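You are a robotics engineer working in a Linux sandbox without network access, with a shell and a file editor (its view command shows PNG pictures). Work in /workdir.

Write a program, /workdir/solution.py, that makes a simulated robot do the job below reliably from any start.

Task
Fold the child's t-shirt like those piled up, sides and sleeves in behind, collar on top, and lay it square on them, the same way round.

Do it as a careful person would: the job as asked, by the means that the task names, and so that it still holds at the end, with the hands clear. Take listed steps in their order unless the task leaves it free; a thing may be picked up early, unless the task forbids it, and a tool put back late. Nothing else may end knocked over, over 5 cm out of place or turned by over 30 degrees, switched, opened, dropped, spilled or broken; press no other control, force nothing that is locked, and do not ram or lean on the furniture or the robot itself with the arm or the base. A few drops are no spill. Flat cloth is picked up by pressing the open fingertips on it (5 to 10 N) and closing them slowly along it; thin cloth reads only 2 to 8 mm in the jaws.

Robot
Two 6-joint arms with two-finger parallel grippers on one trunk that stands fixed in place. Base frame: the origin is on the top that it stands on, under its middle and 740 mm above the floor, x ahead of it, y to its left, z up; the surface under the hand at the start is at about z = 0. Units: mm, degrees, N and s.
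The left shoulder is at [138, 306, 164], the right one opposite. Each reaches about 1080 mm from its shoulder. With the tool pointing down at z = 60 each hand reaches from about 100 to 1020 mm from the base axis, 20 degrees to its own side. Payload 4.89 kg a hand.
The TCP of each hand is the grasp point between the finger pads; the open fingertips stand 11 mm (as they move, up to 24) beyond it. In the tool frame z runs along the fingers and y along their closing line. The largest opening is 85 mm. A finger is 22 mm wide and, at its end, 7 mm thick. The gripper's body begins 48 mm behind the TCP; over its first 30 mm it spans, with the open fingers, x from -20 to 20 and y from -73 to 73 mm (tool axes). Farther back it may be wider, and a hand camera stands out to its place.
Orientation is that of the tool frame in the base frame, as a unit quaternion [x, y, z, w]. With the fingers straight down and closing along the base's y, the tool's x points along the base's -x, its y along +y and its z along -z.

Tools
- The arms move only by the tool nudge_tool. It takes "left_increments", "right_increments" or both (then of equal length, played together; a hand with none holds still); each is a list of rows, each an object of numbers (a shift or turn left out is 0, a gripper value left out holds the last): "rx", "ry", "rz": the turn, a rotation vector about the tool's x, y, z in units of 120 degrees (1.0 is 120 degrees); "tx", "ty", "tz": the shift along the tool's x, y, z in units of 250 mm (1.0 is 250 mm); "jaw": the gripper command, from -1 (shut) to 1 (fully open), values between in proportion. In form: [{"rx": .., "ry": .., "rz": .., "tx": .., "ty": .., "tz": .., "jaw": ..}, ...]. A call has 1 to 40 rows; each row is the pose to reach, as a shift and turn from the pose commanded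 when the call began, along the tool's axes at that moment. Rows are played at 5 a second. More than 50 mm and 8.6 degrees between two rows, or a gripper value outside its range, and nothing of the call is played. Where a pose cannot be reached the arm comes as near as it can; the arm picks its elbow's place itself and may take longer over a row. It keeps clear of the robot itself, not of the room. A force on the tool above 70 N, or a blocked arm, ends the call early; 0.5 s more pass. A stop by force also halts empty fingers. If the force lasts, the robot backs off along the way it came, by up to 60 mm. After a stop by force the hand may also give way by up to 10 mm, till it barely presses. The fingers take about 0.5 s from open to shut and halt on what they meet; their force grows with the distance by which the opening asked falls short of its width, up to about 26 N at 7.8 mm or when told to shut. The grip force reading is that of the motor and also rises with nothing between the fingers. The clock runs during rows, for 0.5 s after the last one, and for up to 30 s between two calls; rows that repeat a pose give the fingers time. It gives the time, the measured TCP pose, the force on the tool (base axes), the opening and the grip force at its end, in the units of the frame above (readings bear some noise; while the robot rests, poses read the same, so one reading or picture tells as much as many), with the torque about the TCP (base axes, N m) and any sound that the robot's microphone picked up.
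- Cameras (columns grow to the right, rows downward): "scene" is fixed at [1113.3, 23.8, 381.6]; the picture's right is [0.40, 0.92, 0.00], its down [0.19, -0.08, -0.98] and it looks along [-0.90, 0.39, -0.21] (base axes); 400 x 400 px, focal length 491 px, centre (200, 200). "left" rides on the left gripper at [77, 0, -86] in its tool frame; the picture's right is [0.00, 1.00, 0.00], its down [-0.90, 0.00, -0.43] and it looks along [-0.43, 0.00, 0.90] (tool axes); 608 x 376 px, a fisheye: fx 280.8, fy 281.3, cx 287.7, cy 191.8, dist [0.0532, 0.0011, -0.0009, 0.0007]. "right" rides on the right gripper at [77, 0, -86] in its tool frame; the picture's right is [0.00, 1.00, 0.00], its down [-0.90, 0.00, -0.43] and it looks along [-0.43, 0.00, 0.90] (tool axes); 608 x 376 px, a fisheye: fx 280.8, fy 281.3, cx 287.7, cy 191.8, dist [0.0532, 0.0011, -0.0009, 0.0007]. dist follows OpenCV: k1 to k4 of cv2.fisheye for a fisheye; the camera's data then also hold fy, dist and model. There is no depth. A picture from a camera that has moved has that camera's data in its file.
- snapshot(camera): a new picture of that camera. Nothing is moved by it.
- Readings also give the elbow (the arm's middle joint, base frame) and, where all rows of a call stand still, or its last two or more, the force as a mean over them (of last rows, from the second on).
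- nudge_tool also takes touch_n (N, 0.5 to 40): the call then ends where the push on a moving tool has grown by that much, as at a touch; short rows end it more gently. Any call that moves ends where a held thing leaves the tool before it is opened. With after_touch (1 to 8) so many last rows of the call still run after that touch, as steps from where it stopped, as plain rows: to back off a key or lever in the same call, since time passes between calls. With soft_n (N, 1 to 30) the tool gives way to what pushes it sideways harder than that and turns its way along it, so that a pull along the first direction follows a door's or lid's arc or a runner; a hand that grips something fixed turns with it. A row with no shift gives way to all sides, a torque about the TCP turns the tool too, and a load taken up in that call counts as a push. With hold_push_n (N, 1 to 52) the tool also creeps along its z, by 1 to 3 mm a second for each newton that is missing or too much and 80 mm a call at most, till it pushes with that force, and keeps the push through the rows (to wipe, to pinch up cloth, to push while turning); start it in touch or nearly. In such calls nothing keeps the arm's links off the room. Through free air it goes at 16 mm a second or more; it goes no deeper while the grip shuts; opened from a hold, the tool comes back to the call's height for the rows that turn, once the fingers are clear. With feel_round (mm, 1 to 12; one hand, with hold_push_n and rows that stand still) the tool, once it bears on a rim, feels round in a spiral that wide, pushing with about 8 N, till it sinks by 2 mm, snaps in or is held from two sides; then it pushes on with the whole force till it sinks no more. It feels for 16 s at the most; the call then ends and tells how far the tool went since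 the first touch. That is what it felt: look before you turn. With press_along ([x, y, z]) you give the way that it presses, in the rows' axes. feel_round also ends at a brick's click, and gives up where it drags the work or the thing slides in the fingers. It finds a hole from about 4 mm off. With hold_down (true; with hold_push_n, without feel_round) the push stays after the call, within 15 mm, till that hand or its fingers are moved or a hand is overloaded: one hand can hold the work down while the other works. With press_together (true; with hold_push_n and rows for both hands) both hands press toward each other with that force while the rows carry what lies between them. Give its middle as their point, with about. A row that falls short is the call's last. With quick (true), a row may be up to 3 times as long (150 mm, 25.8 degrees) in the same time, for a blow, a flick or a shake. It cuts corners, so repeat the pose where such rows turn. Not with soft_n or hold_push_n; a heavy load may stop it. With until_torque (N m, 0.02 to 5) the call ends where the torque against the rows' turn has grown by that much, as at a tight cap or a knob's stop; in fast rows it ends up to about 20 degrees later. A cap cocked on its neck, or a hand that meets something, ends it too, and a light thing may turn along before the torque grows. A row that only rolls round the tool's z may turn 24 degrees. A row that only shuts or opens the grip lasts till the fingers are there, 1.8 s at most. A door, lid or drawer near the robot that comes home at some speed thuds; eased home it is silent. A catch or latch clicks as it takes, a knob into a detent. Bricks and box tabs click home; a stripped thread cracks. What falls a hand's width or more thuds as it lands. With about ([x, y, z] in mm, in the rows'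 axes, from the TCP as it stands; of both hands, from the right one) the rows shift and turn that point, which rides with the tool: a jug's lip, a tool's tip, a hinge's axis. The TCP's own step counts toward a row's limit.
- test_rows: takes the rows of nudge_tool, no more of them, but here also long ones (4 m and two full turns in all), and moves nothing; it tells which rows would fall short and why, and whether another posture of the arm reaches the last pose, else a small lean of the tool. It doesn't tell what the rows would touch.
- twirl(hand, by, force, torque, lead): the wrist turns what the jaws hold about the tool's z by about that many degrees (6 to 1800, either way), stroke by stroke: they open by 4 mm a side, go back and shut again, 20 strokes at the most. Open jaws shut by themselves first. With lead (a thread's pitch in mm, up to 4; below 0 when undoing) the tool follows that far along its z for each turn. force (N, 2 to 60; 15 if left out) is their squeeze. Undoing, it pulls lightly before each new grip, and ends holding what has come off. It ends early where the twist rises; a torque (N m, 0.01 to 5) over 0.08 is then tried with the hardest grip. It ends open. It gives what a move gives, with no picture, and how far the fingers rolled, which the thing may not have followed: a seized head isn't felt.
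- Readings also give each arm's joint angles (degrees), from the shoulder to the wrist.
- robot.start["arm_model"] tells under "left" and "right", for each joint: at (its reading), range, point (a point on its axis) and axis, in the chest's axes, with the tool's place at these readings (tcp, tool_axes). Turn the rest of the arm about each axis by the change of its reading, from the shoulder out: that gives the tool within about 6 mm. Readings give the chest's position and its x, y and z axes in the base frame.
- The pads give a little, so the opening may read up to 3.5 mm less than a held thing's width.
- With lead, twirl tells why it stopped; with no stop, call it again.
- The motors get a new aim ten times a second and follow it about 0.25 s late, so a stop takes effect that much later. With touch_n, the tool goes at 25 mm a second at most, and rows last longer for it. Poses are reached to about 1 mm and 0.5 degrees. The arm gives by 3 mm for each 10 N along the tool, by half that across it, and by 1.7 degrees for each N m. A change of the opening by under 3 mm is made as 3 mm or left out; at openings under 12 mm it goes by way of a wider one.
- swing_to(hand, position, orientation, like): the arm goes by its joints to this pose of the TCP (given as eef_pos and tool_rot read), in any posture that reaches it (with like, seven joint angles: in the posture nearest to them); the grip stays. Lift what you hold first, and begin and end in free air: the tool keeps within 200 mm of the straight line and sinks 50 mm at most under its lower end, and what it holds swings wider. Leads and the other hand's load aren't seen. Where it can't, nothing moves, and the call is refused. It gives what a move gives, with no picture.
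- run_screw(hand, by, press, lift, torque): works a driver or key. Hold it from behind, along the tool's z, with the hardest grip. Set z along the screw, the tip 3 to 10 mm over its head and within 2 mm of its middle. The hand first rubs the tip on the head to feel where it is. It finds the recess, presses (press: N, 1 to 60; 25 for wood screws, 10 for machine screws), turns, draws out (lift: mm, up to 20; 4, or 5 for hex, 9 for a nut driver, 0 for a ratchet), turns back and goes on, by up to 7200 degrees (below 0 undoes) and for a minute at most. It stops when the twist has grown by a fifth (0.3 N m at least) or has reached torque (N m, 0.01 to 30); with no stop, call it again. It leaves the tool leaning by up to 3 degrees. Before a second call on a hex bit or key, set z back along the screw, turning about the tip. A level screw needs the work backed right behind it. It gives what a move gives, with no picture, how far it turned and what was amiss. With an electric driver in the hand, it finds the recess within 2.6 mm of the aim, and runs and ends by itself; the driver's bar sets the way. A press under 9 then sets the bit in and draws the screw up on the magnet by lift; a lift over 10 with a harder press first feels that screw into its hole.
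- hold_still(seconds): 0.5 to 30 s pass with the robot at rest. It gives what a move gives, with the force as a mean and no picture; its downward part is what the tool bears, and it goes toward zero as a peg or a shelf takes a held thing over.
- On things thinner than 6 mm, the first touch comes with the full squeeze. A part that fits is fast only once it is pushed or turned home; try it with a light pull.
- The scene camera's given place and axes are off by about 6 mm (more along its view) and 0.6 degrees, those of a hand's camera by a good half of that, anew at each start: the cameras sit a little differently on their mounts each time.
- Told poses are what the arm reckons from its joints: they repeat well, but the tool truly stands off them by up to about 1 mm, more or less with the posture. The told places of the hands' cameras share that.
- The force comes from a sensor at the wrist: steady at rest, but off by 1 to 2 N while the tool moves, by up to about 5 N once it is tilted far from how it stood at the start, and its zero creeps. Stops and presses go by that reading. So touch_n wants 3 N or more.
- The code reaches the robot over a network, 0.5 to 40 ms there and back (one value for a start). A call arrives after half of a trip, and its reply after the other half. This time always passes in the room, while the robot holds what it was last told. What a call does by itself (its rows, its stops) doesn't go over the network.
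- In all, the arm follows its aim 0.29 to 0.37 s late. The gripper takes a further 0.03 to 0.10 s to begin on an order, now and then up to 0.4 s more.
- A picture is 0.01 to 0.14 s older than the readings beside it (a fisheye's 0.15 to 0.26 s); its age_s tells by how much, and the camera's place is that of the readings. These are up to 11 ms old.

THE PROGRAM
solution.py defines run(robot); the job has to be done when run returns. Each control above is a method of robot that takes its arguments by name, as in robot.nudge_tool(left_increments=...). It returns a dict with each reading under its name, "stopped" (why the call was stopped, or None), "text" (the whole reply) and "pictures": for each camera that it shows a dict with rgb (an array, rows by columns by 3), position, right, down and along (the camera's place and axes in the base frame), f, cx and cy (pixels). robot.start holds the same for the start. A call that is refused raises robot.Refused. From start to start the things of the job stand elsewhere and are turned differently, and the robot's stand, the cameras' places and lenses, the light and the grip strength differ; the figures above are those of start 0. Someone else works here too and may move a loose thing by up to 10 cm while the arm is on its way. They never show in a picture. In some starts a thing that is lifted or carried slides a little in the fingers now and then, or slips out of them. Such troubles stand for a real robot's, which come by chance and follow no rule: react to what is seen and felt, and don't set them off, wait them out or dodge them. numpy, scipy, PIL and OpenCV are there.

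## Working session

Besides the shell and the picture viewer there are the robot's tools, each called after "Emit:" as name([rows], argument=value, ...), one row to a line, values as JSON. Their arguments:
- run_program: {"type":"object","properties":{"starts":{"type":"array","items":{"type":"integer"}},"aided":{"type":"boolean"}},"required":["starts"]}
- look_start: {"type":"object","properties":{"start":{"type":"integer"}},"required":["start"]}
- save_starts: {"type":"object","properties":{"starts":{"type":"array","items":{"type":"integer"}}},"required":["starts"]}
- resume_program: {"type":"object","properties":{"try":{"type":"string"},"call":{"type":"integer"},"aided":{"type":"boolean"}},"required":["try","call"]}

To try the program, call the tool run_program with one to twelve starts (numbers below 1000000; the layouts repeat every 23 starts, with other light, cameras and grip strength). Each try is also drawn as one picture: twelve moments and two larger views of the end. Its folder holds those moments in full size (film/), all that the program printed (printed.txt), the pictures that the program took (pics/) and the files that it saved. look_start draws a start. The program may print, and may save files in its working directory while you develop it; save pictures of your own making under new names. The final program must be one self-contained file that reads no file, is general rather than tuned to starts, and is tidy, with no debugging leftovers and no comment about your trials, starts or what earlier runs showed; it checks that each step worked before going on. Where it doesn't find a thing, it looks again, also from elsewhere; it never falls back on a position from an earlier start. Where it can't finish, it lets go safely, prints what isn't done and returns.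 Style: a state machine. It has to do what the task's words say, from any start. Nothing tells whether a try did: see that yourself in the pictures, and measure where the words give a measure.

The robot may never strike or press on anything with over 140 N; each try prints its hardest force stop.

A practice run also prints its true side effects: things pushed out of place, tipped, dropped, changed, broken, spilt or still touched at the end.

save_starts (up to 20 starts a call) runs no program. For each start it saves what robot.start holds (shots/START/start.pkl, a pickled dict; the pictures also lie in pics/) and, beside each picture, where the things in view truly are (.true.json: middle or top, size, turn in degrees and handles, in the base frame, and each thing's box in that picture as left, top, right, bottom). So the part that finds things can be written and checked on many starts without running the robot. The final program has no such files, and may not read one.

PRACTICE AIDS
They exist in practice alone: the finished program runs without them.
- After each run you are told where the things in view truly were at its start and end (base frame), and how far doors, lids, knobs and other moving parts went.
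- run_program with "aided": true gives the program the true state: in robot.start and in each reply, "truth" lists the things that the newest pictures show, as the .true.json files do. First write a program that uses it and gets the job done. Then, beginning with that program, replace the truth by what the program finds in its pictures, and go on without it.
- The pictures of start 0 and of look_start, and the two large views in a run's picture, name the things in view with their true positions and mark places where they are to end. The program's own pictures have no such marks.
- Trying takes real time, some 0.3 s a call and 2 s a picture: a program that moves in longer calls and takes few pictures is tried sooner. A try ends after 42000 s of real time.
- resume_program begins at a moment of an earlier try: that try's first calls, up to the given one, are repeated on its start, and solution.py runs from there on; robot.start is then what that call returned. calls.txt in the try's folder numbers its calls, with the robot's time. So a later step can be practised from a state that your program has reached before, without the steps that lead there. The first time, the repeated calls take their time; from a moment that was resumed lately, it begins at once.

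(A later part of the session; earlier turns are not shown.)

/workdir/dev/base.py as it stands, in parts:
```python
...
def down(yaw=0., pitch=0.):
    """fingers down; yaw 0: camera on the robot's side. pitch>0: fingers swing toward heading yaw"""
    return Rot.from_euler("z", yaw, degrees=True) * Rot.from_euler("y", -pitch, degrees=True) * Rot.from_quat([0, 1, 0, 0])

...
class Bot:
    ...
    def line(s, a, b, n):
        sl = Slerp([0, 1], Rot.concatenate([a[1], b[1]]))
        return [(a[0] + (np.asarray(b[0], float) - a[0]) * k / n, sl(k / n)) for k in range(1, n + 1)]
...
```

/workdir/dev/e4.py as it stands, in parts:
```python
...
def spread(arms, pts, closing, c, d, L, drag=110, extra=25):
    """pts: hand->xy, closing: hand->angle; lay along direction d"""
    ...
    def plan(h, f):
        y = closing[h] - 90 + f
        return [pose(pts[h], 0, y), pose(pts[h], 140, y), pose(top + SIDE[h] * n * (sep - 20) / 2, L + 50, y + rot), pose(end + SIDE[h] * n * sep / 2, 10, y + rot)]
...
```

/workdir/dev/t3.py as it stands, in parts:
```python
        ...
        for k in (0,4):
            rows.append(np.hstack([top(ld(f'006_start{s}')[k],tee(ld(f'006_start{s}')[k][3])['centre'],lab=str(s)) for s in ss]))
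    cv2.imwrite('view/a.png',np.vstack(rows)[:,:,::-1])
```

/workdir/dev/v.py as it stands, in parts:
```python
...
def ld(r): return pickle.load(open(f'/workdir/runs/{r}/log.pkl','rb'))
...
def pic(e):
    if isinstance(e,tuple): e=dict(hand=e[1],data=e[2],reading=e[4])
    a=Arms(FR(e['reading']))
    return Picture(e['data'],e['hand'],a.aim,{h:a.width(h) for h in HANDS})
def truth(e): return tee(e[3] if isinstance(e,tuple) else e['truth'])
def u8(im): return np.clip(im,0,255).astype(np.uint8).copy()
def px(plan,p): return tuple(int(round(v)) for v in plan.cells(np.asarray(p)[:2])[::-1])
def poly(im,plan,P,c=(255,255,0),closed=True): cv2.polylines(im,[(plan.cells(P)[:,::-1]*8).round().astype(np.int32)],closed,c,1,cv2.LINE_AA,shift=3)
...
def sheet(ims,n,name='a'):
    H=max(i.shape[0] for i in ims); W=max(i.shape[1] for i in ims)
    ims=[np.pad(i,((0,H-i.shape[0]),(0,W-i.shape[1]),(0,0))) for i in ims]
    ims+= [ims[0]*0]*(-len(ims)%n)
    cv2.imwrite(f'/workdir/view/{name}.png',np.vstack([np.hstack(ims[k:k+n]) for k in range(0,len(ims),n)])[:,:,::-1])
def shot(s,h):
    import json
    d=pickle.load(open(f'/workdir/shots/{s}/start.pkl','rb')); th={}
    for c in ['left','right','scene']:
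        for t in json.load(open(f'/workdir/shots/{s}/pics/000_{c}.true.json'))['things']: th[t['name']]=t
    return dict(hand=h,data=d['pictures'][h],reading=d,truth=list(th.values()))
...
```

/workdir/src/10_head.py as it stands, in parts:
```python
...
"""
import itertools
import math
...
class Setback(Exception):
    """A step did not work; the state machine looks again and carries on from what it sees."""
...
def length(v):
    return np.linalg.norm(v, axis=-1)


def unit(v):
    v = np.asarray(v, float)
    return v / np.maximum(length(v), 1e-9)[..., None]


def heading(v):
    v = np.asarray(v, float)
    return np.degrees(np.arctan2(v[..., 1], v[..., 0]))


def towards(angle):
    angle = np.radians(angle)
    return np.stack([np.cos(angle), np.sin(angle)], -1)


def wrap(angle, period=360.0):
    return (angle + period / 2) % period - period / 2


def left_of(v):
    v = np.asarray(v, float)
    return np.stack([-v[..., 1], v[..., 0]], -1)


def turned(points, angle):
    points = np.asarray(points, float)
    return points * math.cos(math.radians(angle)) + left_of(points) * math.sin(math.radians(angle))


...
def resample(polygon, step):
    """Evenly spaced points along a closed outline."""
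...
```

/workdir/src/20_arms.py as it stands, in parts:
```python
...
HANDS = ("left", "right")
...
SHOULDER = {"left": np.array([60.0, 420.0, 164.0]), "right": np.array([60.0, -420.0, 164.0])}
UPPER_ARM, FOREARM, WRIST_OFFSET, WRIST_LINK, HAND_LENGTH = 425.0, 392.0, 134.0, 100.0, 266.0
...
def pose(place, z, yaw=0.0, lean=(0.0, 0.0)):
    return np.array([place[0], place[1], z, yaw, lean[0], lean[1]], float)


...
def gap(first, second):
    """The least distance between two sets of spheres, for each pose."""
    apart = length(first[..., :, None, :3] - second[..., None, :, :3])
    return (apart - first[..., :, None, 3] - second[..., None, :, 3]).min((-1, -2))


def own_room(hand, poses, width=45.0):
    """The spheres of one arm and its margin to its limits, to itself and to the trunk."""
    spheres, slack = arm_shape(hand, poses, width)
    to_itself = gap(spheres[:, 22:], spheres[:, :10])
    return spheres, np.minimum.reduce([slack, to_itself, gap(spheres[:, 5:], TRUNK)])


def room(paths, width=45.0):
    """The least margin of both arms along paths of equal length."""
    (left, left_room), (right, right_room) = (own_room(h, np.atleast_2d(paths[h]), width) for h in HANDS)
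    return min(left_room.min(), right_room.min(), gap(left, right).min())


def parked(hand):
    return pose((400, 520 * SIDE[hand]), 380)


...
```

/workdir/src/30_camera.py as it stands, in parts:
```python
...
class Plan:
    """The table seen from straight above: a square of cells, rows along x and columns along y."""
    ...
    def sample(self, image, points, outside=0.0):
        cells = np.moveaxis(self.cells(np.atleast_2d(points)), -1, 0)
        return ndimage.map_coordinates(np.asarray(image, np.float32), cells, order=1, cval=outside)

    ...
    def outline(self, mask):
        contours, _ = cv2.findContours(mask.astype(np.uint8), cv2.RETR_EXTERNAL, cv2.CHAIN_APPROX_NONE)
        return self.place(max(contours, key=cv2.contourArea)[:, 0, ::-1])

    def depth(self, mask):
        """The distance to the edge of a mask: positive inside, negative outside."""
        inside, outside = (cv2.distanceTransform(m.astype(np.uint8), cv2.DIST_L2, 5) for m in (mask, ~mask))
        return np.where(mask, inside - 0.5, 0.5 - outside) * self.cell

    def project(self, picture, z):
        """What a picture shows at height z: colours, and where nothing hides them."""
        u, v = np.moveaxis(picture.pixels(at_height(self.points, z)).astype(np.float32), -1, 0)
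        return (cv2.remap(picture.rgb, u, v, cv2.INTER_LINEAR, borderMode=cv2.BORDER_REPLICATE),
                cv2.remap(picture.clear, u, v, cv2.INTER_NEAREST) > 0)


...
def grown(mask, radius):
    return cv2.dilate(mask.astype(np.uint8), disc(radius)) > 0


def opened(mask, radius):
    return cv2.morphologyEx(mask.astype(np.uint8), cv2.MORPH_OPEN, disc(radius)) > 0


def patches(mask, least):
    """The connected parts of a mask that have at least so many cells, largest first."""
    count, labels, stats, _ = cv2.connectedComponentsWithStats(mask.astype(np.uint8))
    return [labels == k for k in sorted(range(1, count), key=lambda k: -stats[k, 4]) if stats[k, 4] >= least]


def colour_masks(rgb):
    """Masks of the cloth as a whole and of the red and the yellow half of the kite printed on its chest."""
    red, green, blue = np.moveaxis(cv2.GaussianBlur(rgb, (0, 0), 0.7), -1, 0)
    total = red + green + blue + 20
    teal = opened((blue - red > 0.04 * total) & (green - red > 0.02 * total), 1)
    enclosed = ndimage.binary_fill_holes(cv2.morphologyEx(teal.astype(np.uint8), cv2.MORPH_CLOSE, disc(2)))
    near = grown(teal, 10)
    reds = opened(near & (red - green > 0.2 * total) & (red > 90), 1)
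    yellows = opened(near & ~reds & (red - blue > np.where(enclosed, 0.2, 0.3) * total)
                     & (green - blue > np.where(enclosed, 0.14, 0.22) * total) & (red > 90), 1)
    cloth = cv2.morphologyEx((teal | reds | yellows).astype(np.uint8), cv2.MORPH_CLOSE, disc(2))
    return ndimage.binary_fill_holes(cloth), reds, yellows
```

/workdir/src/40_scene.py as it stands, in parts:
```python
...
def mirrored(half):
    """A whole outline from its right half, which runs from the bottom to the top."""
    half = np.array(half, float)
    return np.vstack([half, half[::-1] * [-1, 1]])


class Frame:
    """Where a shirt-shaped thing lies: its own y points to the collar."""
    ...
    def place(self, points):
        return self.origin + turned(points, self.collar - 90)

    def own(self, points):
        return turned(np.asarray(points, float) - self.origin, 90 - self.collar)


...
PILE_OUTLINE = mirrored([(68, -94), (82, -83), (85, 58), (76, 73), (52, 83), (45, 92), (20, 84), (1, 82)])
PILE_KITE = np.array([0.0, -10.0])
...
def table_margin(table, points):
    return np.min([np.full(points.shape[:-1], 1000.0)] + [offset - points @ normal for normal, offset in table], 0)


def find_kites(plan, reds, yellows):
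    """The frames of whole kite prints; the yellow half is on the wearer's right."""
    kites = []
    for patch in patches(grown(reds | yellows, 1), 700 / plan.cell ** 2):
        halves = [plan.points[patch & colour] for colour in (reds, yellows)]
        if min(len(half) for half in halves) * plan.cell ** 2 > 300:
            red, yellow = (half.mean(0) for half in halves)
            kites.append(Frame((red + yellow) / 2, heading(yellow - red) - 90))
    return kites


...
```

View /workdir/view/a.png

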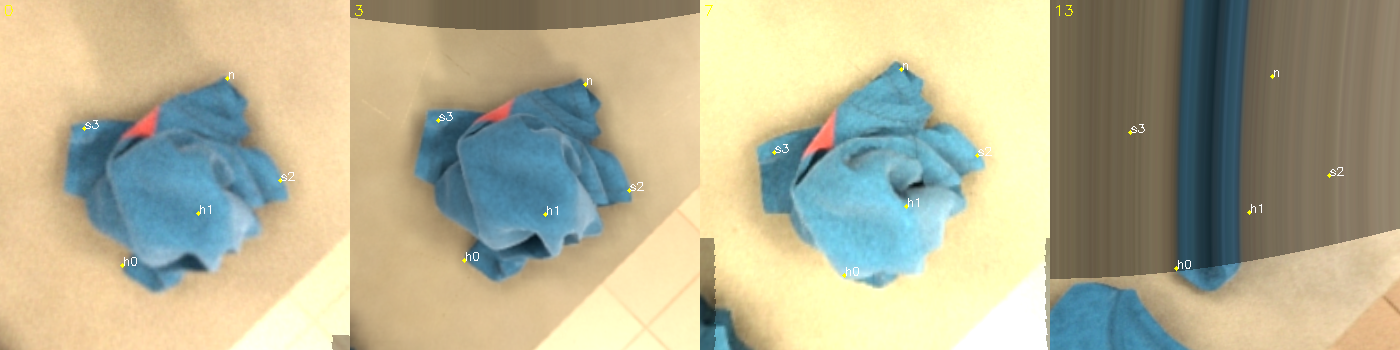

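```bash
cd /workdir; python - <<'E'
import json,glob,collections
c=collections.Counter()
for f in glob.glob('shots/*/pics/*.true.json'):
    for t in json.load(open(f))['things']: c[(t['name'],str(t.get('size')),str(t.get('foot_top_z')))]+=1
for k,v in c.items(): print(k,v)
print(json.load(open('shots/0/pics/000_left.true.json')))
E
cat runs/007_start3/dev.txt | cut -c1-220
```

```text
('small t-shirt', 'None', 'None') 84
('folded t-shirt', '[180.0, 199.0, 20.0]', '[20.0, 41.0]') 69
('folded t-shirt', '[180.0, 199.0, 20.0]', '[-2.0, 22.0]') 63
{'time_s': 0.0, 'things': [{'name': 'small t-shirt', 'centre': [474.0, 533.0, 32.0], 'corners': [[491.0, 638.0, 14.0], [375.0, 580.0, 2.0], [425.0, 432.0, 11.0], [580.0, 506.0, 5.0]], 'top_z': 108.0, 'own_corners': [[561.0, 481.0, 6.0], [511.0, 555.0, 2.0], [479.0, 635.0, 3.0], [428.0, 444.0, 1.0]], 'lies_open': 0.23, 'neck': [380.0, 583.0, 9.0], 'box': [237, 83, 367, 204]}, {'name': 'folded t-shirt', 'centre': [708.0, 291.0, 30.0], 'size': [180.0, 199.0, 20.0], 'yaw': 42.0, 'tilt': 0, 'foot_top_z': [20.0, 41.0], 'box': [128, 217, 236, 308]}]}
1 snap#0 left ([[435.0, -93.0, 11.0], [528.0, 164.0, 5.0], [336.0, 341.0, 13.0], [192.0, -51.0, 2.0]], [337.0, 115.0, 2.0], 0.68, 27.0)
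room 9.601798085915675 [array([502., 152.,   0.,  70.,   0.,   0.]), array([423., -67.,   0.,  70.,   0.,   0.])]
2 t=45.0 real=545 rows=14 |l [503, 152, 46] w45.3 g0 F[0.4, 0.1, 0.4] |r [423, -69, 44] w45.3 g0 F[1.2, -0.6, -0.6] 
3 t=48.2 real=591 rows=10 |l [503, 152, 44] w4.0 g22 F[0.0, 0.4, -0.5] |r [424, -70, 42] w4.7 g24 F[1.0, 0.3, -0.7] 
4 t=51.1 real=635 rows=11 |l [682, 62, 444] w4.0 g22 F[0.2, 0.4, -0.8] |r [593, -132, 443] w4.7 g23 F[1.3, 0.0, -1.6] 
5 t=53.0 real=664 rows=7 |l [692, 82, 444] w4.0 g22 F[-0.5, -1.6, 0.1] |r [583, -152, 443] w4.7 g23 F[1.6, 1.9, -1.2] stopped in row 7 (left hand): the force on the tool changed by as much as was asked; the c
sep 251.43197132995596
6 snap#1 left ([[578.0, -169.0, 425.0], [700.0, 94.0, 427.0], [718.0, 110.0, 137.0], [580.0, -174.0, 132.0]], [668.0, -20.0, 81.0], 0.14, 442.0)
7 snap#2 right ([[578.0, -169.0, 425.0], [700.0, 94.0, 427.0], [719.0, 109.0, 136.0], [582.0, -175.0, 132.0]], [668.0, -20.0, 81.0], 0.13, 442.0)
8 snap#3 scene ([[578.0, -169.0, 425.0], [700.0, 94.0, 427.0], [721.0, 106.0, 137.0], [586.0, -176.0, 132.0]], [669.0, -20.0, 81.0], 0.13, 442.0)
9 t=57.9 real=743 rows=20 |l [260, 282, 36] w4.0 g21 F[-0.1, -1.4, 0.3] |r [149, 55, 32] w4.7 g23 F[1.9, 1.6, 0.1] 
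10 t=60.0 real=761 rows=6 |l [249, 296, 121] w45.0 g0 F[-0.1, 0.6, 0.0] |r [132, 54, 117] w45.0 g0 F[1.9, 0.0, -0.6] 
11 t=63.9 real=768 rows=16 |l [388, 89, 507] w84.9 g0 F[-0.2, 1.1, -0.9] |r [398, -520, 405] w84.9 g0 F[1.4, 0.3, -0.7] 
12 snap#4 left ([[150.0, 45.0, 16.0], [263.0, 293.0, 18.0], [531.0, 260.0, 11.0], [355.0, -117.0, 1.0]], [513.0, 49.0, 3.0], 0.89, 27.0)
13 t=67.4 real=775 rows=14 |l [405, 520, 408] w84.9 g0 F[-0.1, -0.6, 0.1] |r [384, 91, 403] w84.9 g0 F[2.2, -0.6, 0.8] 
14 snap#5 right ([[150.0, 45.0, 16.0], [263.0, 293.0, 18.0], [531.0, 260.0, 11.0], [355.0, -117.0, 1.0]], [513.0, 49.0, 3.0], 0.89, 27.0)
```

```bash
cd /workdir; python - <<'E'
s=open('src/40_scene.py').read()
i=s.index('def find_kites')
s=s[:i]+'''class Sight:
    """The cloth that a picture shows at a height, laid out on a plan."""

    def __init__(self, picture, centre, half, z):
        self.picture, self.z = picture, z
        self.plan = Plan(centre, half)
        rgb, clear = self.plan.project(picture, z)
        self.cloth, self.reds, self.yellows = (mask & clear for mask in colour_masks(rgb))
        self.clear = ~grown(~clear, 2)
        self.keep(self.cloth)

    def keep(self, mask):
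        self.cloth = mask
        self.depth = self.plan.depth(mask)

    def depth_at(self, points):
        return self.plan.sample(self.depth, points, -50)

    def shows(self, points):
        return self.plan.sample(self.clear, points) > 0.9

    def behind(self, points):
        """Where points in space appear on the plan."""
        eye = self.picture.place
        return eye[:2] + (points[:, :2] - eye[:2]) * ((eye[2] - self.z) / (eye[2] - points[:, 2]))[:, None]

    def kites(self, least=300):
        """The frames of the kite prints with so many mm2 of each half in view; the yellow is on the wearer's right."""
        kites = []
        for patch in patches(grown((self.reds | self.yellows) & self.cloth, 1), 2 * least / self.plan.cell ** 2):
            halves = [self.plan.points[patch & colour] for colour in (self.reds, self.yellows)]
            if min(len(half) for half in halves) * self.plan.cell ** 2 > least:
                red, yellow = (half.mean(0) for half in halves)
                kites.append(Frame((red + yellow) / 2, heading(yellow - red) - 90))
        return kites

    def settle(self, rim, guess, turns=(0,)):
        """Fit the points of a rim to the cloth's edge; returns their frame and the share that matches."""
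        def misses(p):
            points = Frame(guess.origin + p[:2], guess.collar + p[2]).place(rim)
            return self.depth_at(points) * self.shows(points)

        def slopes(p):
            return np.column_stack([misses(p + step) - misses(p - step) for step in 0.5 * np.eye(3)])

        best = min((optimize.least_squares(misses, [0.0, 0.0, turn], slopes, loss="cauchy", f_scale=4,
                                           x_scale=5, max_nfev=25, xtol=1e-3) for turn in turns),
                   key=lambda result: result.cost)
        frame = Frame(guess.origin + best.x[:2], guess.collar + best.x[2])
        return frame, np.mean((abs(best.fun) < 8) & self.shows(frame.place(rim)))


def find_piles(sight):
    """Whatever looks like a folded shirt, as (frame, share of its outline that matches)."""
    found = []
    for kite in sight.kites():
        frame, match = sight.settle(resample(PILE_OUTLINE, 6), Frame(kite.place(-PILE_KITE), kite.collar), (-10, 0, 10))
        if match > 0.4 and length(frame.own(kite.origin) - PILE_KITE) < 25:
            found.append((frame, match))
    return found


'''
open('src/40_scene.py','w').write(s)
E
cat > src/50_shirt.py <<'E'
# ---------------------------------------------------------------- the shirt

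SHIRT = mirrored([(140, 0), (140, 224), (177, 221), (214, 295), (112, 343), (55, 367), (45, 380), (1, 370)])
SHIRT_KITE = np.array([0.0, 280.0])
HEM_HALF, SHIRT_LENGTH = 140.0, 380.0


def along(corners, step=6.0):
    """Evenly spaced points along an open line."""
    corners = np.array(corners, float)
    return np.vstack([np.linspace(a, b, max(int(length(b - a) / step), 1), endpoint=False)
                      for a, b in zip(corners, corners[1:])])


class Tip:
    """A place where the cloth's outline sticks out, with the way out of the cloth."""

    def __init__(self, sight, place):
        cloth = sight.plan.points[sight.cloth]
        self.place = np.array(place, float)
        self.outward = unit(self.place - cloth[length(cloth - self.place) < 45].mean(0))
        legs = along([(55, 0), (0, 0), (0, 55)], 4)
        self.flaw = min(abs(sight.depth_at(self.place + turned(legs, heading(-self.outward) - 45 + turn))).mean()
                        for turn in (-10, -5, 0, 5, 10))


def find_tips(sight):
    """The convex corners of the cloth's outline."""
    rim = ndimage.gaussian_filter1d(resample(sight.plan.outline(sight.cloth), 2), 0.8, axis=0, mode="wrap")
    before, after = np.roll(rim, 12, 0) - rim, np.roll(rim, -12, 0) - rim
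    sharpness = (unit(before) * unit(after)).sum(-1)
    sharpness[sight.depth_at(rim + 0.3 * (before + after)) < 0] = -1
    peaks = (sharpness > -0.7) & (sharpness == ndimage.maximum_filter1d(sharpness, 21, mode="wrap"))
    return [Tip(sight, place) for place in rim[peaks]]


def farthest_tip(sight, near, radius, way):
    """The part of the cloth round a place that lies farthest along a way, or None."""
    cloth = sight.plan.points[sight.cloth]
    cloth = cloth[length(cloth - near) < radius]
    if len(cloth) == 0:
        return None
    reach = cloth @ way
    return Tip(sight, cloth[reach > reach.max() - 3].mean(0))


def find_hem(sight, tips):
    """The shirt's frame, if its whole hem and the lower ends of its sides lie open; else None."""
    rim = along([(-HEM_HALF, 130), (-HEM_HALF, 0), (HEM_HALF, 0), (HEM_HALF, 130)])
    inside = along([(-100, 40), (-100, 140), (100, 140), (100, 40)], 20)
    found = []
    for first, second in itertools.permutations(tips, 2):
        guess = Frame((first.place + second.place) / 2, heading(second.place - first.place) + 90)
        if 190 < length(second.place - first.place) < 310 and np.median(abs(sight.depth_at(guess.place(rim)))) < 14:
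            frame, _ = sight.settle(rim, guess)
            near = abs(sight.depth_at(frame.place(rim))) < 13
            match = min(near[part].mean() for part in (rim[:, 0] == -HEM_HALF, rim[:, 1] == 0, rim[:, 0] == HEM_HALF))
            if match > 0.6 and np.all(sight.depth_at(frame.place(inside)) > 0):
                found.append((near.mean(), frame))
    return max(found, key=lambda f: f[0])[1] if found else None


E
cd dev; cat >> v.py <<'E'
def sight_of(e,c=None,z=4):
    t=truth(e); c=c if c is not None else t['centre'][:2]
    S=Sight(pic(e),c,340,z); ps=patches(S.cloth,50)
    S.keep(min(ps,key=lambda m:length(S.plan.points[m]-c).min())); return S
def render(S,gain=1.2,lab=''):
    im,ok=S.plan.project(S.picture,S.z); im=u8(im*gain*np.where(ok,1,.6)[...,None])
    cv2.putText(im,str(lab),(3,15),0,.45,(255,255,0)); return im
E
cat > t7.py <<'E'
from v import *
import time
es=[(f'{s}',shot(s,'left')) for s in (0,3,7)]
for s in [0,1,2,3,5,6,17,18]:
    L=ld(f'006_start{s}'); es+=[(f'{s}:4',L[4])]
L=ld('007_start3'); es+=[('7:4',L[4])]
ims=[]
for lab,e in es:
    t0=time.time(); S=sight_of(e); t1=time.time(); T=find_tips(S); t2=time.time(); H=find_hem(S,T); K=S.kites(50)
    print(lab,'%.2f %.2f %.2f'%(t1-t0,t2-t1,time.time()-t2),S.cloth.sum()*4,H and (H.origin.round(),round(H.collar)),[round(k.collar) for k in K])
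    im=render(S,lab=lab)
    for t in T:
        poly(im,S.plan,np.array([t.place,t.place+15*t.outward]),(255,0,0),False); cv2.putText(im,'%.1f'%t.flaw,px(S.plan,t.place+20*t.outward),0,.35,(0,0,0))
    if H: poly(im,S.plan,H.place(SHIRT))
    ims.append(im)
sheet(ims,4)
E
rm -f ../view/a.png; python t7.py
```

```text
0 0.11 0.01 0.01 26868 None []
3 0.09 0.01 0.00 25476 None []
7 0.07 0.01 0.00 27572 None []
0:4 0.08 0.02 0.05 71132 (array([329.,  26.]), 73) [12]
1:4 0.09 0.01 0.00 65332 None [-71]
2:4 0.09 0.01 0.00 45524 None [94]
3:4 0.08 0.02 0.17 77852 (array([479.,  38.]), 160) []
5:4 0.07 0.01 0.02 76948 None []
6:4 0.07 0.02 0.08 51232 None []
17:4 0.07 0.01 0.00 65284 None []
18:4 0.05 0.02 0.06 77004 (array([429., -47.]), -161) []
7:4 0.08 0.02 0.02 105012 (array([186., 184.]), -25) []
```

View /workdir/view/a.png

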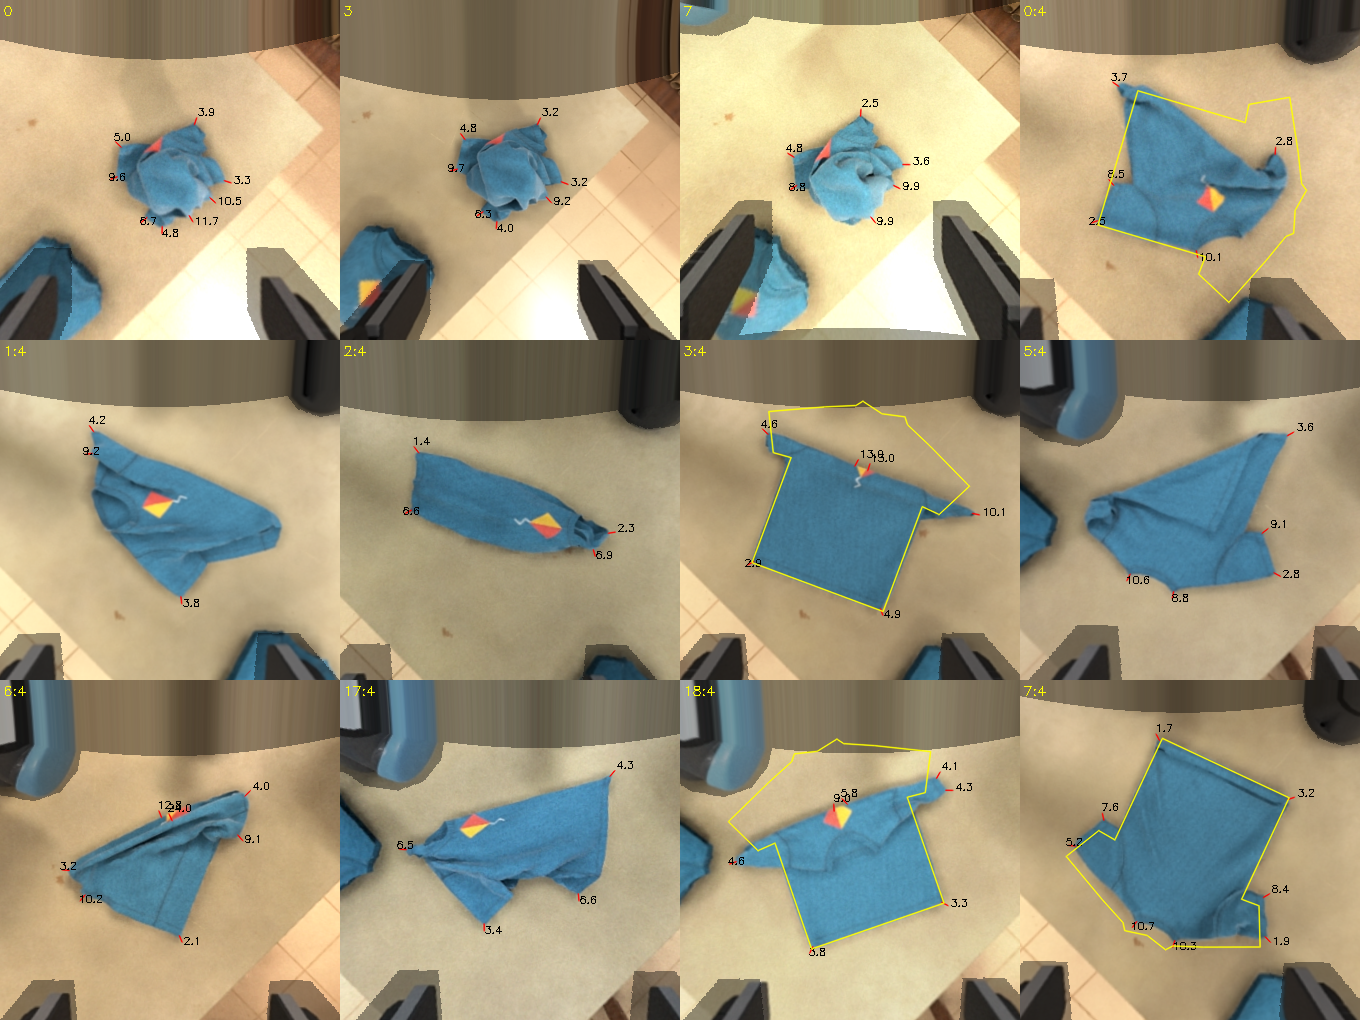

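```bash
cd /workdir/dev; python - <<'E'
from v import *
es=[]
for s in [0,1,2,3,5,6,17,18]:
    L=ld(f'006_start{s}'); es+=[(f'{s}:4',L[4],None,4)]
for s in range(23):
    e=shot(s,'right'); p=[t for t in e['truth'] if t['name'].startswith('folded')]
    if p: es.append((f's{s}',e,p[0]['centre'],38))
for lab,e,c,z in es:
    c=c or truth(e)['centre']; pl=Plan(c,200); rgb,ok=pl.project(pic(e),z)
    cl,rd,ye=colour_masks(rgb); r,g,b=np.moveaxis(cv2.GaussianBlur(rgb,(0,0),.7),-1,0); tot=r+g+b+20
    y=(np.minimum(r,g)-b)/tot; y2=(r+g-2*b)/tot
    ring=grown(cl,12)&~grown(cl,3)&ok; nr=grown(rd&ok,10)&~grown(rd,1)
    if nr.sum()<5: continue
    k=np.argsort(-y[nr])[:25]
    print(lab,'table',np.median(rgb[ring],0).round(),'y %.2f/%.2f'%(np.median(y[ring]),np.percentile(y[ring],99)),'y2 %.2f/%.2f'%(np.median(y2[ring]),np.percentile(y2[ring],99)),'| yellow',rgb[nr][k].mean(0).round(),'y %.2f y2 %.2f'%(y[nr][k].mean(),y2[nr][k].mean()),'red',np.median(rgb[rd&ok],0).round(),(ye&ok).sum(),(rd&ok).sum())
E
```

```text
0:4 table [164. 143. 110.] y 0.07/0.08 y2 0.20/0.22 | yellow [221. 173.  61.] y 0.24 y2 0.57 red [209.  94.  79.] 150 143
1:4 table [161. 145. 114.] y 0.07/0.08 y2 0.18/0.19 | yellow [219. 194.  67.] y 0.25 y2 0.56 red [198.  86.  76.] 177 155
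2:4 table [132. 123.  97.] y 0.07/0.08 y2 0.16/0.18 | yellow [185. 150.  54.] y 0.23 y2 0.55 red [179.  79.  69.] 160 174
3:4 table [141. 124.  94.] y 0.08/0.09 y2 0.20/0.25 | yellow [194. 154.  72.] y 0.18 y2 0.45 red [177.  84.  74.] 0 22
6:4 table [157. 135. 100.] y 0.08/0.09 y2 0.22/0.24 | yellow [205. 155.  73.] y 0.17 y2 0.46 red [188.  80.  66.] 0 92
17:4 table [153. 144. 118.] y 0.06/0.07 y2 0.14/0.16 | yellow [206. 186.  68.] y 0.24 y2 0.53 red [198.  93.  84.] 0 121
18:4 table [170. 153. 120.] y 0.07/0.24 y2 0.17/0.52 | yellow [213. 198.  71.] y 0.25 y2 0.53 red [205. 100.  89.] 0 116
s1 table [134. 125.  99.] y 0.07/0.08 y2 0.16/0.18 | yellow [193. 161.  53.] y 0.25 y2 0.58 red [177.  80.  68.] 189 149
s2 table [132. 117.  90.] y 0.07/0.08 y2 0.19/0.24 | yellow [207. 163.  59.] y 0.23 y2 0.56 red [191.  87.  72.] 187 165
s5 table [137. 123.  96.] y 0.07/0.08 y2 0.18/0.21 | yellow [190. 151.  47.] y 0.26 y2 0.60 red [175.  74.  60.] 178 163
s6 table [121. 106.  83.] y 0.07/0.12 y2 0.18/0.29 | yellow [195. 167.  51.] y 0.27 y2 0.60 red [186.  79.  67.] 63 154
s8 table [147. 132. 103.] y 0.07/0.08 y2 0.18/0.20 | yellow [217. 173.  64.] y 0.23 y2 0.55 red [194.  88.  75.] 179 170
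s9 table [132. 119.  95.] y 0.07/0.08 y2 0.17/0.19 | yellow [201. 169.  53.] y 0.26 y2 0.60 red [184.  78.  66.] 198 169
s11 table [132. 124. 100.] y 0.06/0.07 y2 0.15/0.16 | yellow [203. 185.  60.] y 0.27 y2 0.57 red [192.  87.  77.] 190 140
s12 table [147. 139. 113.] y 0.06/0.07 y2 0.14/0.17 | yellow [199. 170.  54.] y 0.26 y2 0.59 red [186.  82.  71.] 188 152
s13 table [147. 131. 101.] y 0.08/0.09 y2 0.19/0.21 | yellow [214. 183.  54.] y 0.27 y2 0.61 red [204.  89.  74.] 198 163
s15 table [124. 115.  88.] y 0.08/0.09 y2 0.18/0.20 | yellow [197. 169.  51.] y 0.27 y2 0.60 red [187.  82.  69.] 196 145
s17 table [128. 112.  86.] y 0.07/0.08 y2 0.19/0.22 | yellow [187. 143.  43.] y 0.25 y2 0.62 red [168.  68.  56.] 187 180
s18 table [144. 131. 103.] y 0.07/0.08 y2 0.17/0.19 | yellow [197. 168.  53.] y 0.26 y2 0.59 red [186.  82.  70.] 26 121
s20 table [191. 159. 120.] y 0.08/0.09 y2 0.23/0.25 | yellow [243. 220.  67.] y 0.28 y2 0.60 red [236. 112.  91.] 206 147
s21 table [155. 139. 105.] y 0.08/0.09 y2 0.20/0.22 | yellow [216. 190.  57.] y 0.27 y2 0.60 red [209.  95.  78.] 198 144
s22 table [125. 112.  89.] y 0.07/0.08 y2 0.18/0.20 | yellow [185. 143.  43.] y 0.26 y2 0.62 red [161.  67.  56.] 187 171
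```

```bash
cd /workdir; python - <<'E'
s=open('src/30_camera.py').read()
a=s.index("    enclosed = ndimage"); b=s.index("    cloth = cv2.morph")
s=s[:a]+'''    near = grown(teal, 12) & (red > 90)
    reds = opened(near & (red - green > 0.18 * total), 1)
    yellows = opened(near & ~reds & (np.minimum(red, green) - blue > 0.14 * total), 1)
'''+s[b:]
open('src/30_camera.py','w').write(s)
s=open('src/50_shirt.py').read()
a=s.index("class Tip"); b=s.index("def farthest_tip")
s=s[:a]+'''class Tip:
    """A place where the cloth's outline sticks out, the way out of the cloth, and how unlike a sewn corner it is."""

    def __init__(self, sight, place, flaw=0.0):
        cloth = sight.plan.points[sight.cloth]
        self.place, self.flaw = np.array(place, float), flaw
        self.outward = unit(self.place - cloth[length(cloth - self.place) < 45].mean(0))


def find_tips(sight):
    """The convex corners of the cloth's outline, those with straight edges at a right angle first."""
    rim = ndimage.gaussian_filter1d(resample(sight.plan.outline(sight.cloth), 2), 0.8, axis=0, mode="wrap")
    before, after = np.roll(rim, 12, 0) - rim, np.roll(rim, -12, 0) - rim
    sharpness = (unit(before) * unit(after)).sum(-1)
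    sharpness[sight.depth_at(rim + 0.3 * (before + after)) < 0] = -1
    peaks = (sharpness > -0.7) & (sharpness == ndimage.maximum_filter1d(sharpness, 21, mode="wrap"))
    tips = []
    for peak in np.nonzero(peaks)[0]:
        edges = [rim[(peak + way * np.arange(4, 28)) % len(rim)] for way in (-1, 1)]
        fits = [np.linalg.svd(edge - edge.mean(0))[1:] for edge in edges]
        crooked = sum(spread[1] for spread, _ in fits) / 5
        tips.append(Tip(sight, rim[peak], crooked + 4 * abs(fits[0][1][0] @ fits[1][1][0])))
    return sorted(tips, key=lambda tip: tip.flaw)


'''+s[b:]
s=s.replace("match > 0.6 and","match > 0.7 and")
open('src/50_shirt.py','w').write(s)
E
cd dev; sed -i "s/for s in (0,3,7)\]/for s in (0,3,7,1,2,4,8,10,14,16)]+[(f'{s}',shot(s,'right')) for s in (5,12,17,18,21)]/" t7.py; sed -i 's/sheet(ims,4)/sheet([i[70:270,70:270] for i in ims[:15]],8,"b"); sheet(ims[15:],5)/' t7.py; python t7.py | tail -9; python - <<'E'
import cv2,numpy as np
a=cv2.imread('../view/a.png'); b=cv2.imread('../view/b.png'); b=np.pad(b,((0,0),(0,a.shape[1]-b.shape[1]),(0,0))); cv2.imwrite('../view/a.png',np.vstack([b,a]))
E
```

```text
0:4 0.05 0.01 0.05 71132 None [12]
1:4 0.08 0.01 0.00 65332 None [-73]
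2:4 0.07 0.00 0.00 45524 None [93]
3:4 0.07 0.01 0.05 78136 (array([479.,  38.]), 160) [158]
5:4 0.07 0.01 0.03 76948 None []
6:4 0.06 0.01 0.07 51492 None [-167]
17:4 0.05 0.01 0.00 65288 None [-103]
18:4 0.05 0.01 0.04 78072 (array([429., -47.]), -161) [22]
7:4 0.06 0.01 0.01 105012 (array([186., 184.]), -25) []
```

View /workdir/view/a.png

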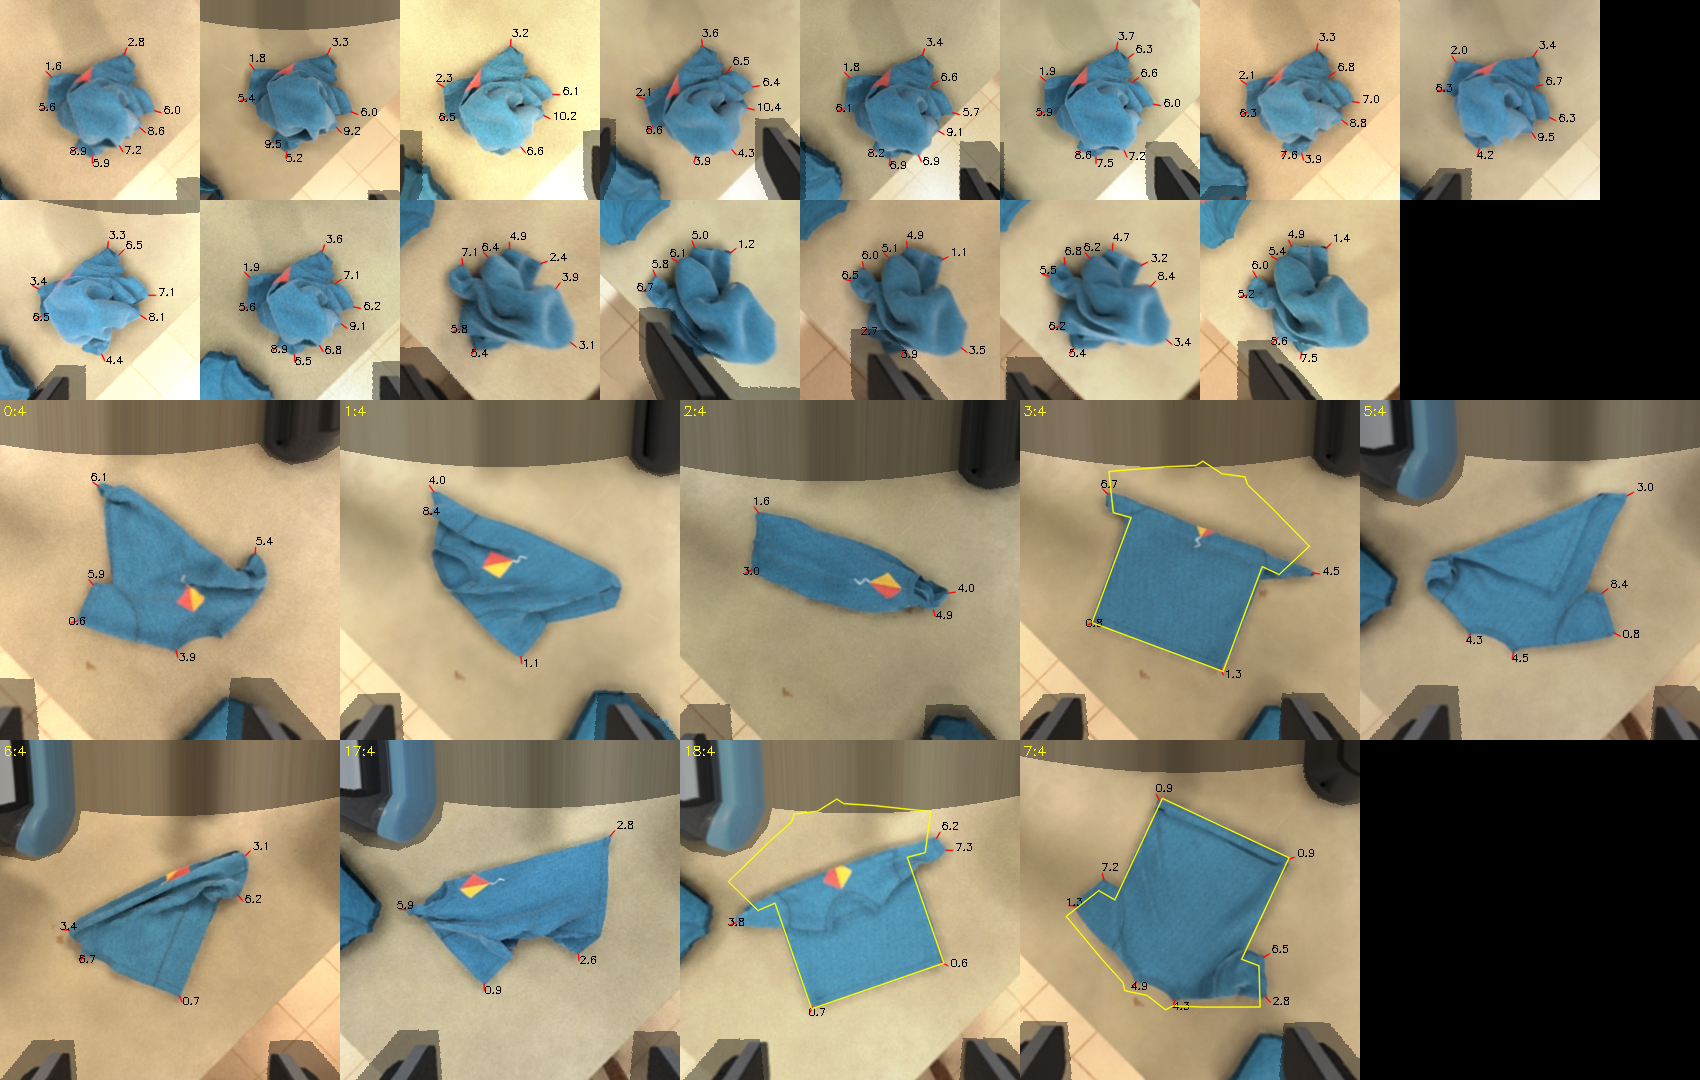

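```bash
cd /workdir; cat > src/60_plan.py <<'E'
# ---------------------------------------------------------------- planning moves with cloth in the hands

ROOMY, TIGHT = 18.0, 0.0
WORK_CENTRE = np.array([370.0, 0.0])
DRAG = 110.0


class Grip:
    """A pinch: one fingertip stays at the place while the other sweeps the cloth in from outward."""

    def __init__(self, place, outward):
        self.place, self.outward = np.array(place, float), unit(outward)

    @classmethod
    def at_tip(cls, tip):
        return cls(tip.place - 38 * tip.outward, tip.outward)


class Carry:
    """What one hand does: its grip, the key poses from there on, and the way it leaves the cloth."""

    def __init__(self, grip, stations, leave):
        """Stations are (place, height, turn since the pinch)."""
        self.grip, self.stations, self.leave = grip, stations, unit(leave)
        self.keys = None

    def choices(self, hand):
        """The key poses for each way round that the wrist may take the grip."""
        yaw = float(wrap(heading(self.grip.outward) - 90, 180))
        keys = np.array([pose(self.grip.place, 0)] + [within_reach(hand, pose(*s)) for s in self.stations])
        return [keys + [0, 0, 0, yaw + turn, 0, 0] for turn in (0, -180, 180)]


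def within_reach(hand, hand_pose):
    """The pose, leant toward the shoulder as far as it takes to reach it."""
    back = SHOULDER[hand][:2] - hand_pose[:2]
    for lean in range(0, 50, 5):
        sine, cosine = math.sin(math.radians(lean)), math.cos(math.radians(lean))
        out = math.sqrt(max((length(back) - HAND_LENGTH * sine) ** 2 - WRIST_OFFSET ** 2, 0)) - WRIST_LINK * cosine
        up = hand_pose[2] + HAND_LENGTH * cosine - WRIST_LINK * sine - SHOULDER[hand][2]
        if math.hypot(out, up) < UPPER_ARM + FOREARM - 35:
            break
    return pose(hand_pose, hand_pose[2], hand_pose[3], lean * unit(back))


def between(keys, count=4):
    at = np.linspace(0, len(keys) - 1, count * (len(keys) - 1) + 1)
    return np.column_stack([np.interp(at, range(len(keys)), column) for column in np.transpose(keys)])


def settle_keys(carries):
    """Choose the key poses of the hands' carries; returns the margin that the arms keep."""
    options = []
    for hand in HANDS:
        choices = carries[hand].choices(hand) if hand in carries else [np.array([parked(hand)] * 2)]
        judged = [(keys, *own_room(hand, between(keys) if hand in carries else keys[:1])) for keys in choices]
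        options.append(sorted(judged, key=lambda option: -option[2].min())[:2])
    best = None
    for left, right in itertools.product(*options):
        margin = min(left[2].min(), right[2].min())
        if margin > TIGHT - 30:
            margin = min(margin, gap(left[1], right[1]).min())
        score = min(margin, 2 * ROOMY) - 0.02 * (abs(left[0][:, 3]).max() + abs(right[0][:, 3]).max())
        if best is None or score > best[0]:
            best = score, margin, dict(left=left[0], right=right[0])
    for hand, carry in carries.items():
        carry.keys = best[2][hand]
    return best[1]


def best_plan(plans):
    """From (merit, carries by hand), best first, the one with the most merit that leaves the arms room."""
    best = None
    for merit, carries in plans:
        if best is not None and merit <= best[0]:
            break
        margin = settle_keys(carries)
        score = merit + 3 * min(margin - ROOMY, 0)
        if margin >= TIGHT and (best is None or score > best[0]):
            best = score, carries
    if best is None:
        raise Setback("the arms have no room for the next move")
    return best[1]


def either_way(first, second):
    """Both ways of sharing two carries between the hands."""
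    return [dict(left=first, right=second), dict(left=copy.copy(second), right=copy.copy(first))]


class Ground:
    """How much room there is at each place of the table to lay cloth down."""

    def __init__(self, table, pile):
        self.plan = Plan(WORK_CENTRE, 900, 10.0)
        points = self.plan.points
        off_pile = length(np.maximum(abs(pile.own(points)) - PILE_SIZE / 2, 0)) - 25
        shoulders = [length(points - SHOULDER[hand][:2]) for hand in HANDS]
        self.free = np.minimum.reduce([off_pile, np.minimum(*shoulders) - 85, length(points) - 65])
        self.usable = np.minimum.reduce([self.free, table_margin(table, points) + 10, 900 - np.maximum(*shoulders),
                                         points[..., 0] - 40])

    def places(self, shape, trail):
        """Merits and frames for laying a shape that is dragged in over the points of a trail."""
        origins = np.stack(np.mgrid[100:700:25, -450:451:25], -1).reshape(-1, 2).astype(float)
        merits, frames = [], []
        for collar in range(0, 360, 15):
            body, path = (origins[:, None] + turned(points, collar - 90) for points in (shape, trail))
            margin = np.minimum(self.plan.sample(self.usable, body, -300).min(1), 50)
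            margin += 0.5 * np.minimum(self.plan.sample(self.free, path, -300).min(1), 0)
            merits.append(margin - 0.1 * length(body.mean(1) - WORK_CENTRE))
            frames.append(np.column_stack([origins, np.full(len(origins), collar)]))
        return np.concatenate(merits), np.concatenate(frames)


def plan_drawing_out(ground, grip, hands=HANDS):
    """One hand lifts the shirt clear of the table and lays it down in a line."""
    hang = 440.0
    shape = resample(mirrored([(40, -40), (90, 150), (90, hang - 60), (40, hang - 20)]), 45)
    merits, frames = ground.places(shape, np.array([(0, hang + 50)]))
    merits = merits - 25 * abs(np.cos(np.radians(frames[:, 2])))

    def plans():
        for number in np.argsort(-merits)[:150]:
            frame = Frame(frames[number, :2], frames[number, 2])
            leave = -towards(frame.collar)
            turn = float(wrap(heading(leave) - heading(grip.outward)))
            stations = [(grip.place, 300, 0), (frame.place((0, hang)), hang + 30, turn), (frame.origin, 10, turn)]
            for hand in sorted(hands, key=lambda h: length(grip.place - SHOULDER[h][:2])):
                yield merits[number] - 0.03 * abs(turn), {hand: Carry(grip, stations, leave)}

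    return best_plan(sorted(plans(), key=lambda plan: -plan[0]))


def plan_spreading(ground, grips, body, span, shape, flips):
    """Both hands lift the shirt, hold it so far apart and lay it down as a sheet, turned over or not."""
    middle, across = (grips[0].place + grips[1].place) / 2, grips[1].place - grips[0].place
    if left_of(across) @ (body - middle) < 0:
        grips, across = grips[::-1], -across
    hang = shape[:, 1].max()
    merits, frames = ground.places(resample(shape, 40), along([(-90, hang + 70), (90, hang + 70)], 45))

    def carries(frame, flip, turn):
        for side, grip in zip((-1, 1), grips):
            outward = turned(grip.outward, -heading(across))
            mirror = np.array([-1, 1]) if flip else np.array([1, 1])
            twist = float(wrap(heading(outward * [1, -1]) - heading(-outward), 180)) if flip and TWIST else 0.0
            start = frame.place(mirror * [side * length(across) / 2, hang + DRAG])
            halfway = (middle + frame.place((0, hang + DRAG))) / 2 + side * turned(across, turn / 2) / 2
            top, end = (frame.place(mirror * [side * span / 2, y]) for y in (hang + DRAG, 0))
            yield Carry(grip, [(grip.place, 130, 0), (halfway, 0.5 * hang + 120, (turn + twist) / 2),
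                               (start, hang + 50, turn + twist), (top, hang + 20, turn + twist),
                               (end, 8, turn + twist)], turned(mirror * outward, frame.collar - 90))

    options = []
    for flip in flips:
        turns = wrap(frames[:, 2] - 90 + 180 * flip - heading(across))
        for left in (0, 1):
            to_left = towards(heading(across) + turns + 180 * (1 - left))
            rating = merits - 0.05 * abs(turns) - 200 * np.maximum(-0.2 - to_left[:, 1], 0)
            rating -= 200 * max(-0.5 - unit(across)[1] * (2 * left - 1), 0)
            options += [(rating[n], n, flip, turns[n], left) for n in np.argsort(-rating)[:200]]

    def plans():
        for rating, number, flip, turn, left in sorted(options, reverse=True)[:300]:
            pair = list(carries(Frame(frames[number, :2], frames[number, 2]), flip, turn))
            yield rating, dict(left=pair[left], right=pair[1 - left])

    return best_plan(plans())


TWIST = True
RIDGE = 22.0
TUCK = dict(height=125.0, back=0.9, over=2.0, hem=16.0, top=336.0)


def plan_tucking(shirt, side, line):
    """Both hands pinch up the fold line, lift it till the sleeve hangs, and lay the shirt down on the flap."""
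    outward, pair = shirt.place((side, 0)) - shirt.origin, []
    for y, taut in ((TUCK["hem"], -1), (TUCK["top"], 1)):
        top, end = (shirt.place((side * (line - RIDGE + x), y + taut)) for x in (-TUCK["back"] * TUCK["height"], TUCK["over"]))
        pair.append(Carry(Grip(shirt.place((side * (line - RIDGE), y)), outward),
                          [(top, TUCK["height"], 0), (end, 9, 0)], outward))
    return best_plan((0, carries) for carries in either_way(*pair))


def plan_halving(strip, line, half_width, target, floor):
    """Both hands pinch up the strip's waist and lay it down, hem half below, with its fold at a frame's origin."""
    hang, pair = SHIRT_LENGTH - line - RIDGE, []
    turn = float(wrap(target.collar - strip.collar))
    middle = (strip.place((0, line + RIDGE + hang)) + target.place((0, RIDGE + hang + 30))) / 2
    for side in (-1, 1):
        x = side * (half_width - 15)
        stations = [(strip.place((x, line + RIDGE + 0.9 * hang)), hang + 25, 0),
                    (middle + turned((x, 0), strip.collar - 90 + turn / 2), floor + hang + 30, turn / 2),
                    (target.place((x + side, RIDGE + hang + 30)), floor + hang + 15, turn),
                    (target.place((x + side, RIDGE)), floor + 15, turn)]
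        pair.append(Carry(Grip(strip.place((x, line + RIDGE)), -towards(strip.collar)), stations, -towards(target.collar)))
    return best_plan((0, carries) for carries in either_way(*pair))


def plan_stacking(fold, size, pile, top):
    """One hand takes the folded shirt by the middle of its fold and lays it on the pile."""
    bite = 36.0
    hang, end = size - bite, bite - size / 2

    def plans():
        for hand in sorted(HANDS, key=lambda h: length(pile.origin - SHOULDER[h][:2])):
            short = float(wrap(pile.collar - fold.collar))
            for turn in (short, short - math.copysign(360, short)):
                stations = [(fold.place((0, bite + 0.9 * hang)), hang + 20, 0),
                            (pile.place((0, end + hang + 40)), top + hang + 20, turn),
                            (pile.place((0, end)), top + 13, turn)]
                yield 0, {hand: Carry(Grip(fold.place((0, bite)), -towards(fold.collar)), stations, -towards(pile.collar))}

    return best_plan(plans())


E
sed -i 's/^import itertools/import copy\nimport itertools/' src/10_head.py
cd dev; cat > t8.py <<'E'
from v import *
import time
def marg(fn,*a):
    global TIGHT
    try:
        c=fn(*a); return settle_keys(c)
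    except Setback: return -99
print('collar: tuck L, tuck R, halve')
for c in [(370,0),(380,95),(345,-90),(250,-170),(280,-200),(450,0)]:
    row=[]
    for a in range(0,360,30):
        F=Frame(np.array(c)-towards(a)*190,a)
        row.append('%4d%4d%4d|'%(min(99,marg(plan_tucking,F,-1,90)),min(99,marg(plan_tucking,F,1,90)),min(99,marg(plan_halving,F,178,88,Frame(F.place((0,178)),a),0))))
    print(c,''.join(row))
E
time python t8.py
```

```text
collar: tuck L, tuck R, halve
(370, 0)   51  51  54|  39  34  53|  99  99  37|  99  99 -99|  99  99   6|  47  42  53|  76  76  54|  99  68  53|  99  99   6|  99  99 -99|  99  99  37|  91  52  54|
(380, 95)   52  48  54|  48  65  53|  99  99  29|  65  99   4|  56  99 -99|  23  19  42|  75  72  53|  99  74  54|  99  99  33|  99  50 -99|  79  30  22|  29  82  54|
(345, -90)   68  49  54|  63  10  54|  14  52  26|  26  99 -99|  99  99  35|  40  66  54|  53  40  53|  34  89  29|  75  40 -99|  99  42   8|  99  91  46|  69  62  54|
(250, -170)   20 -99  26| -99 -99  48| -99 -99  15| -99 -99 -99| -99  46   8|  24  64   2| -99  35 -99| -99 -99 -99| -99 -99 -99|   2 -99 -99|  43 -99   5|  38  36   5|
(280, -200)    7 -99  31| -99 -99  41| -99 -99   3| -99   7 -99|  11  66   6|   3  41   0| -99  16 -99| -99 -99 -99| -99 -99 -99|  16 -99 -99|  57   3   0|  74  11   6|
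(450, 0)   99  99  54|  52  47  53|  99  99  33|  99  99 -99|  99  99   1|  49  55  53|  99  99  54|  99  99  54|  99  99   1|  99  99 -99|  99  99  33|  99  99  54|
real	0m7.802s
user	0m7.606s
sys	0m0.191s
```

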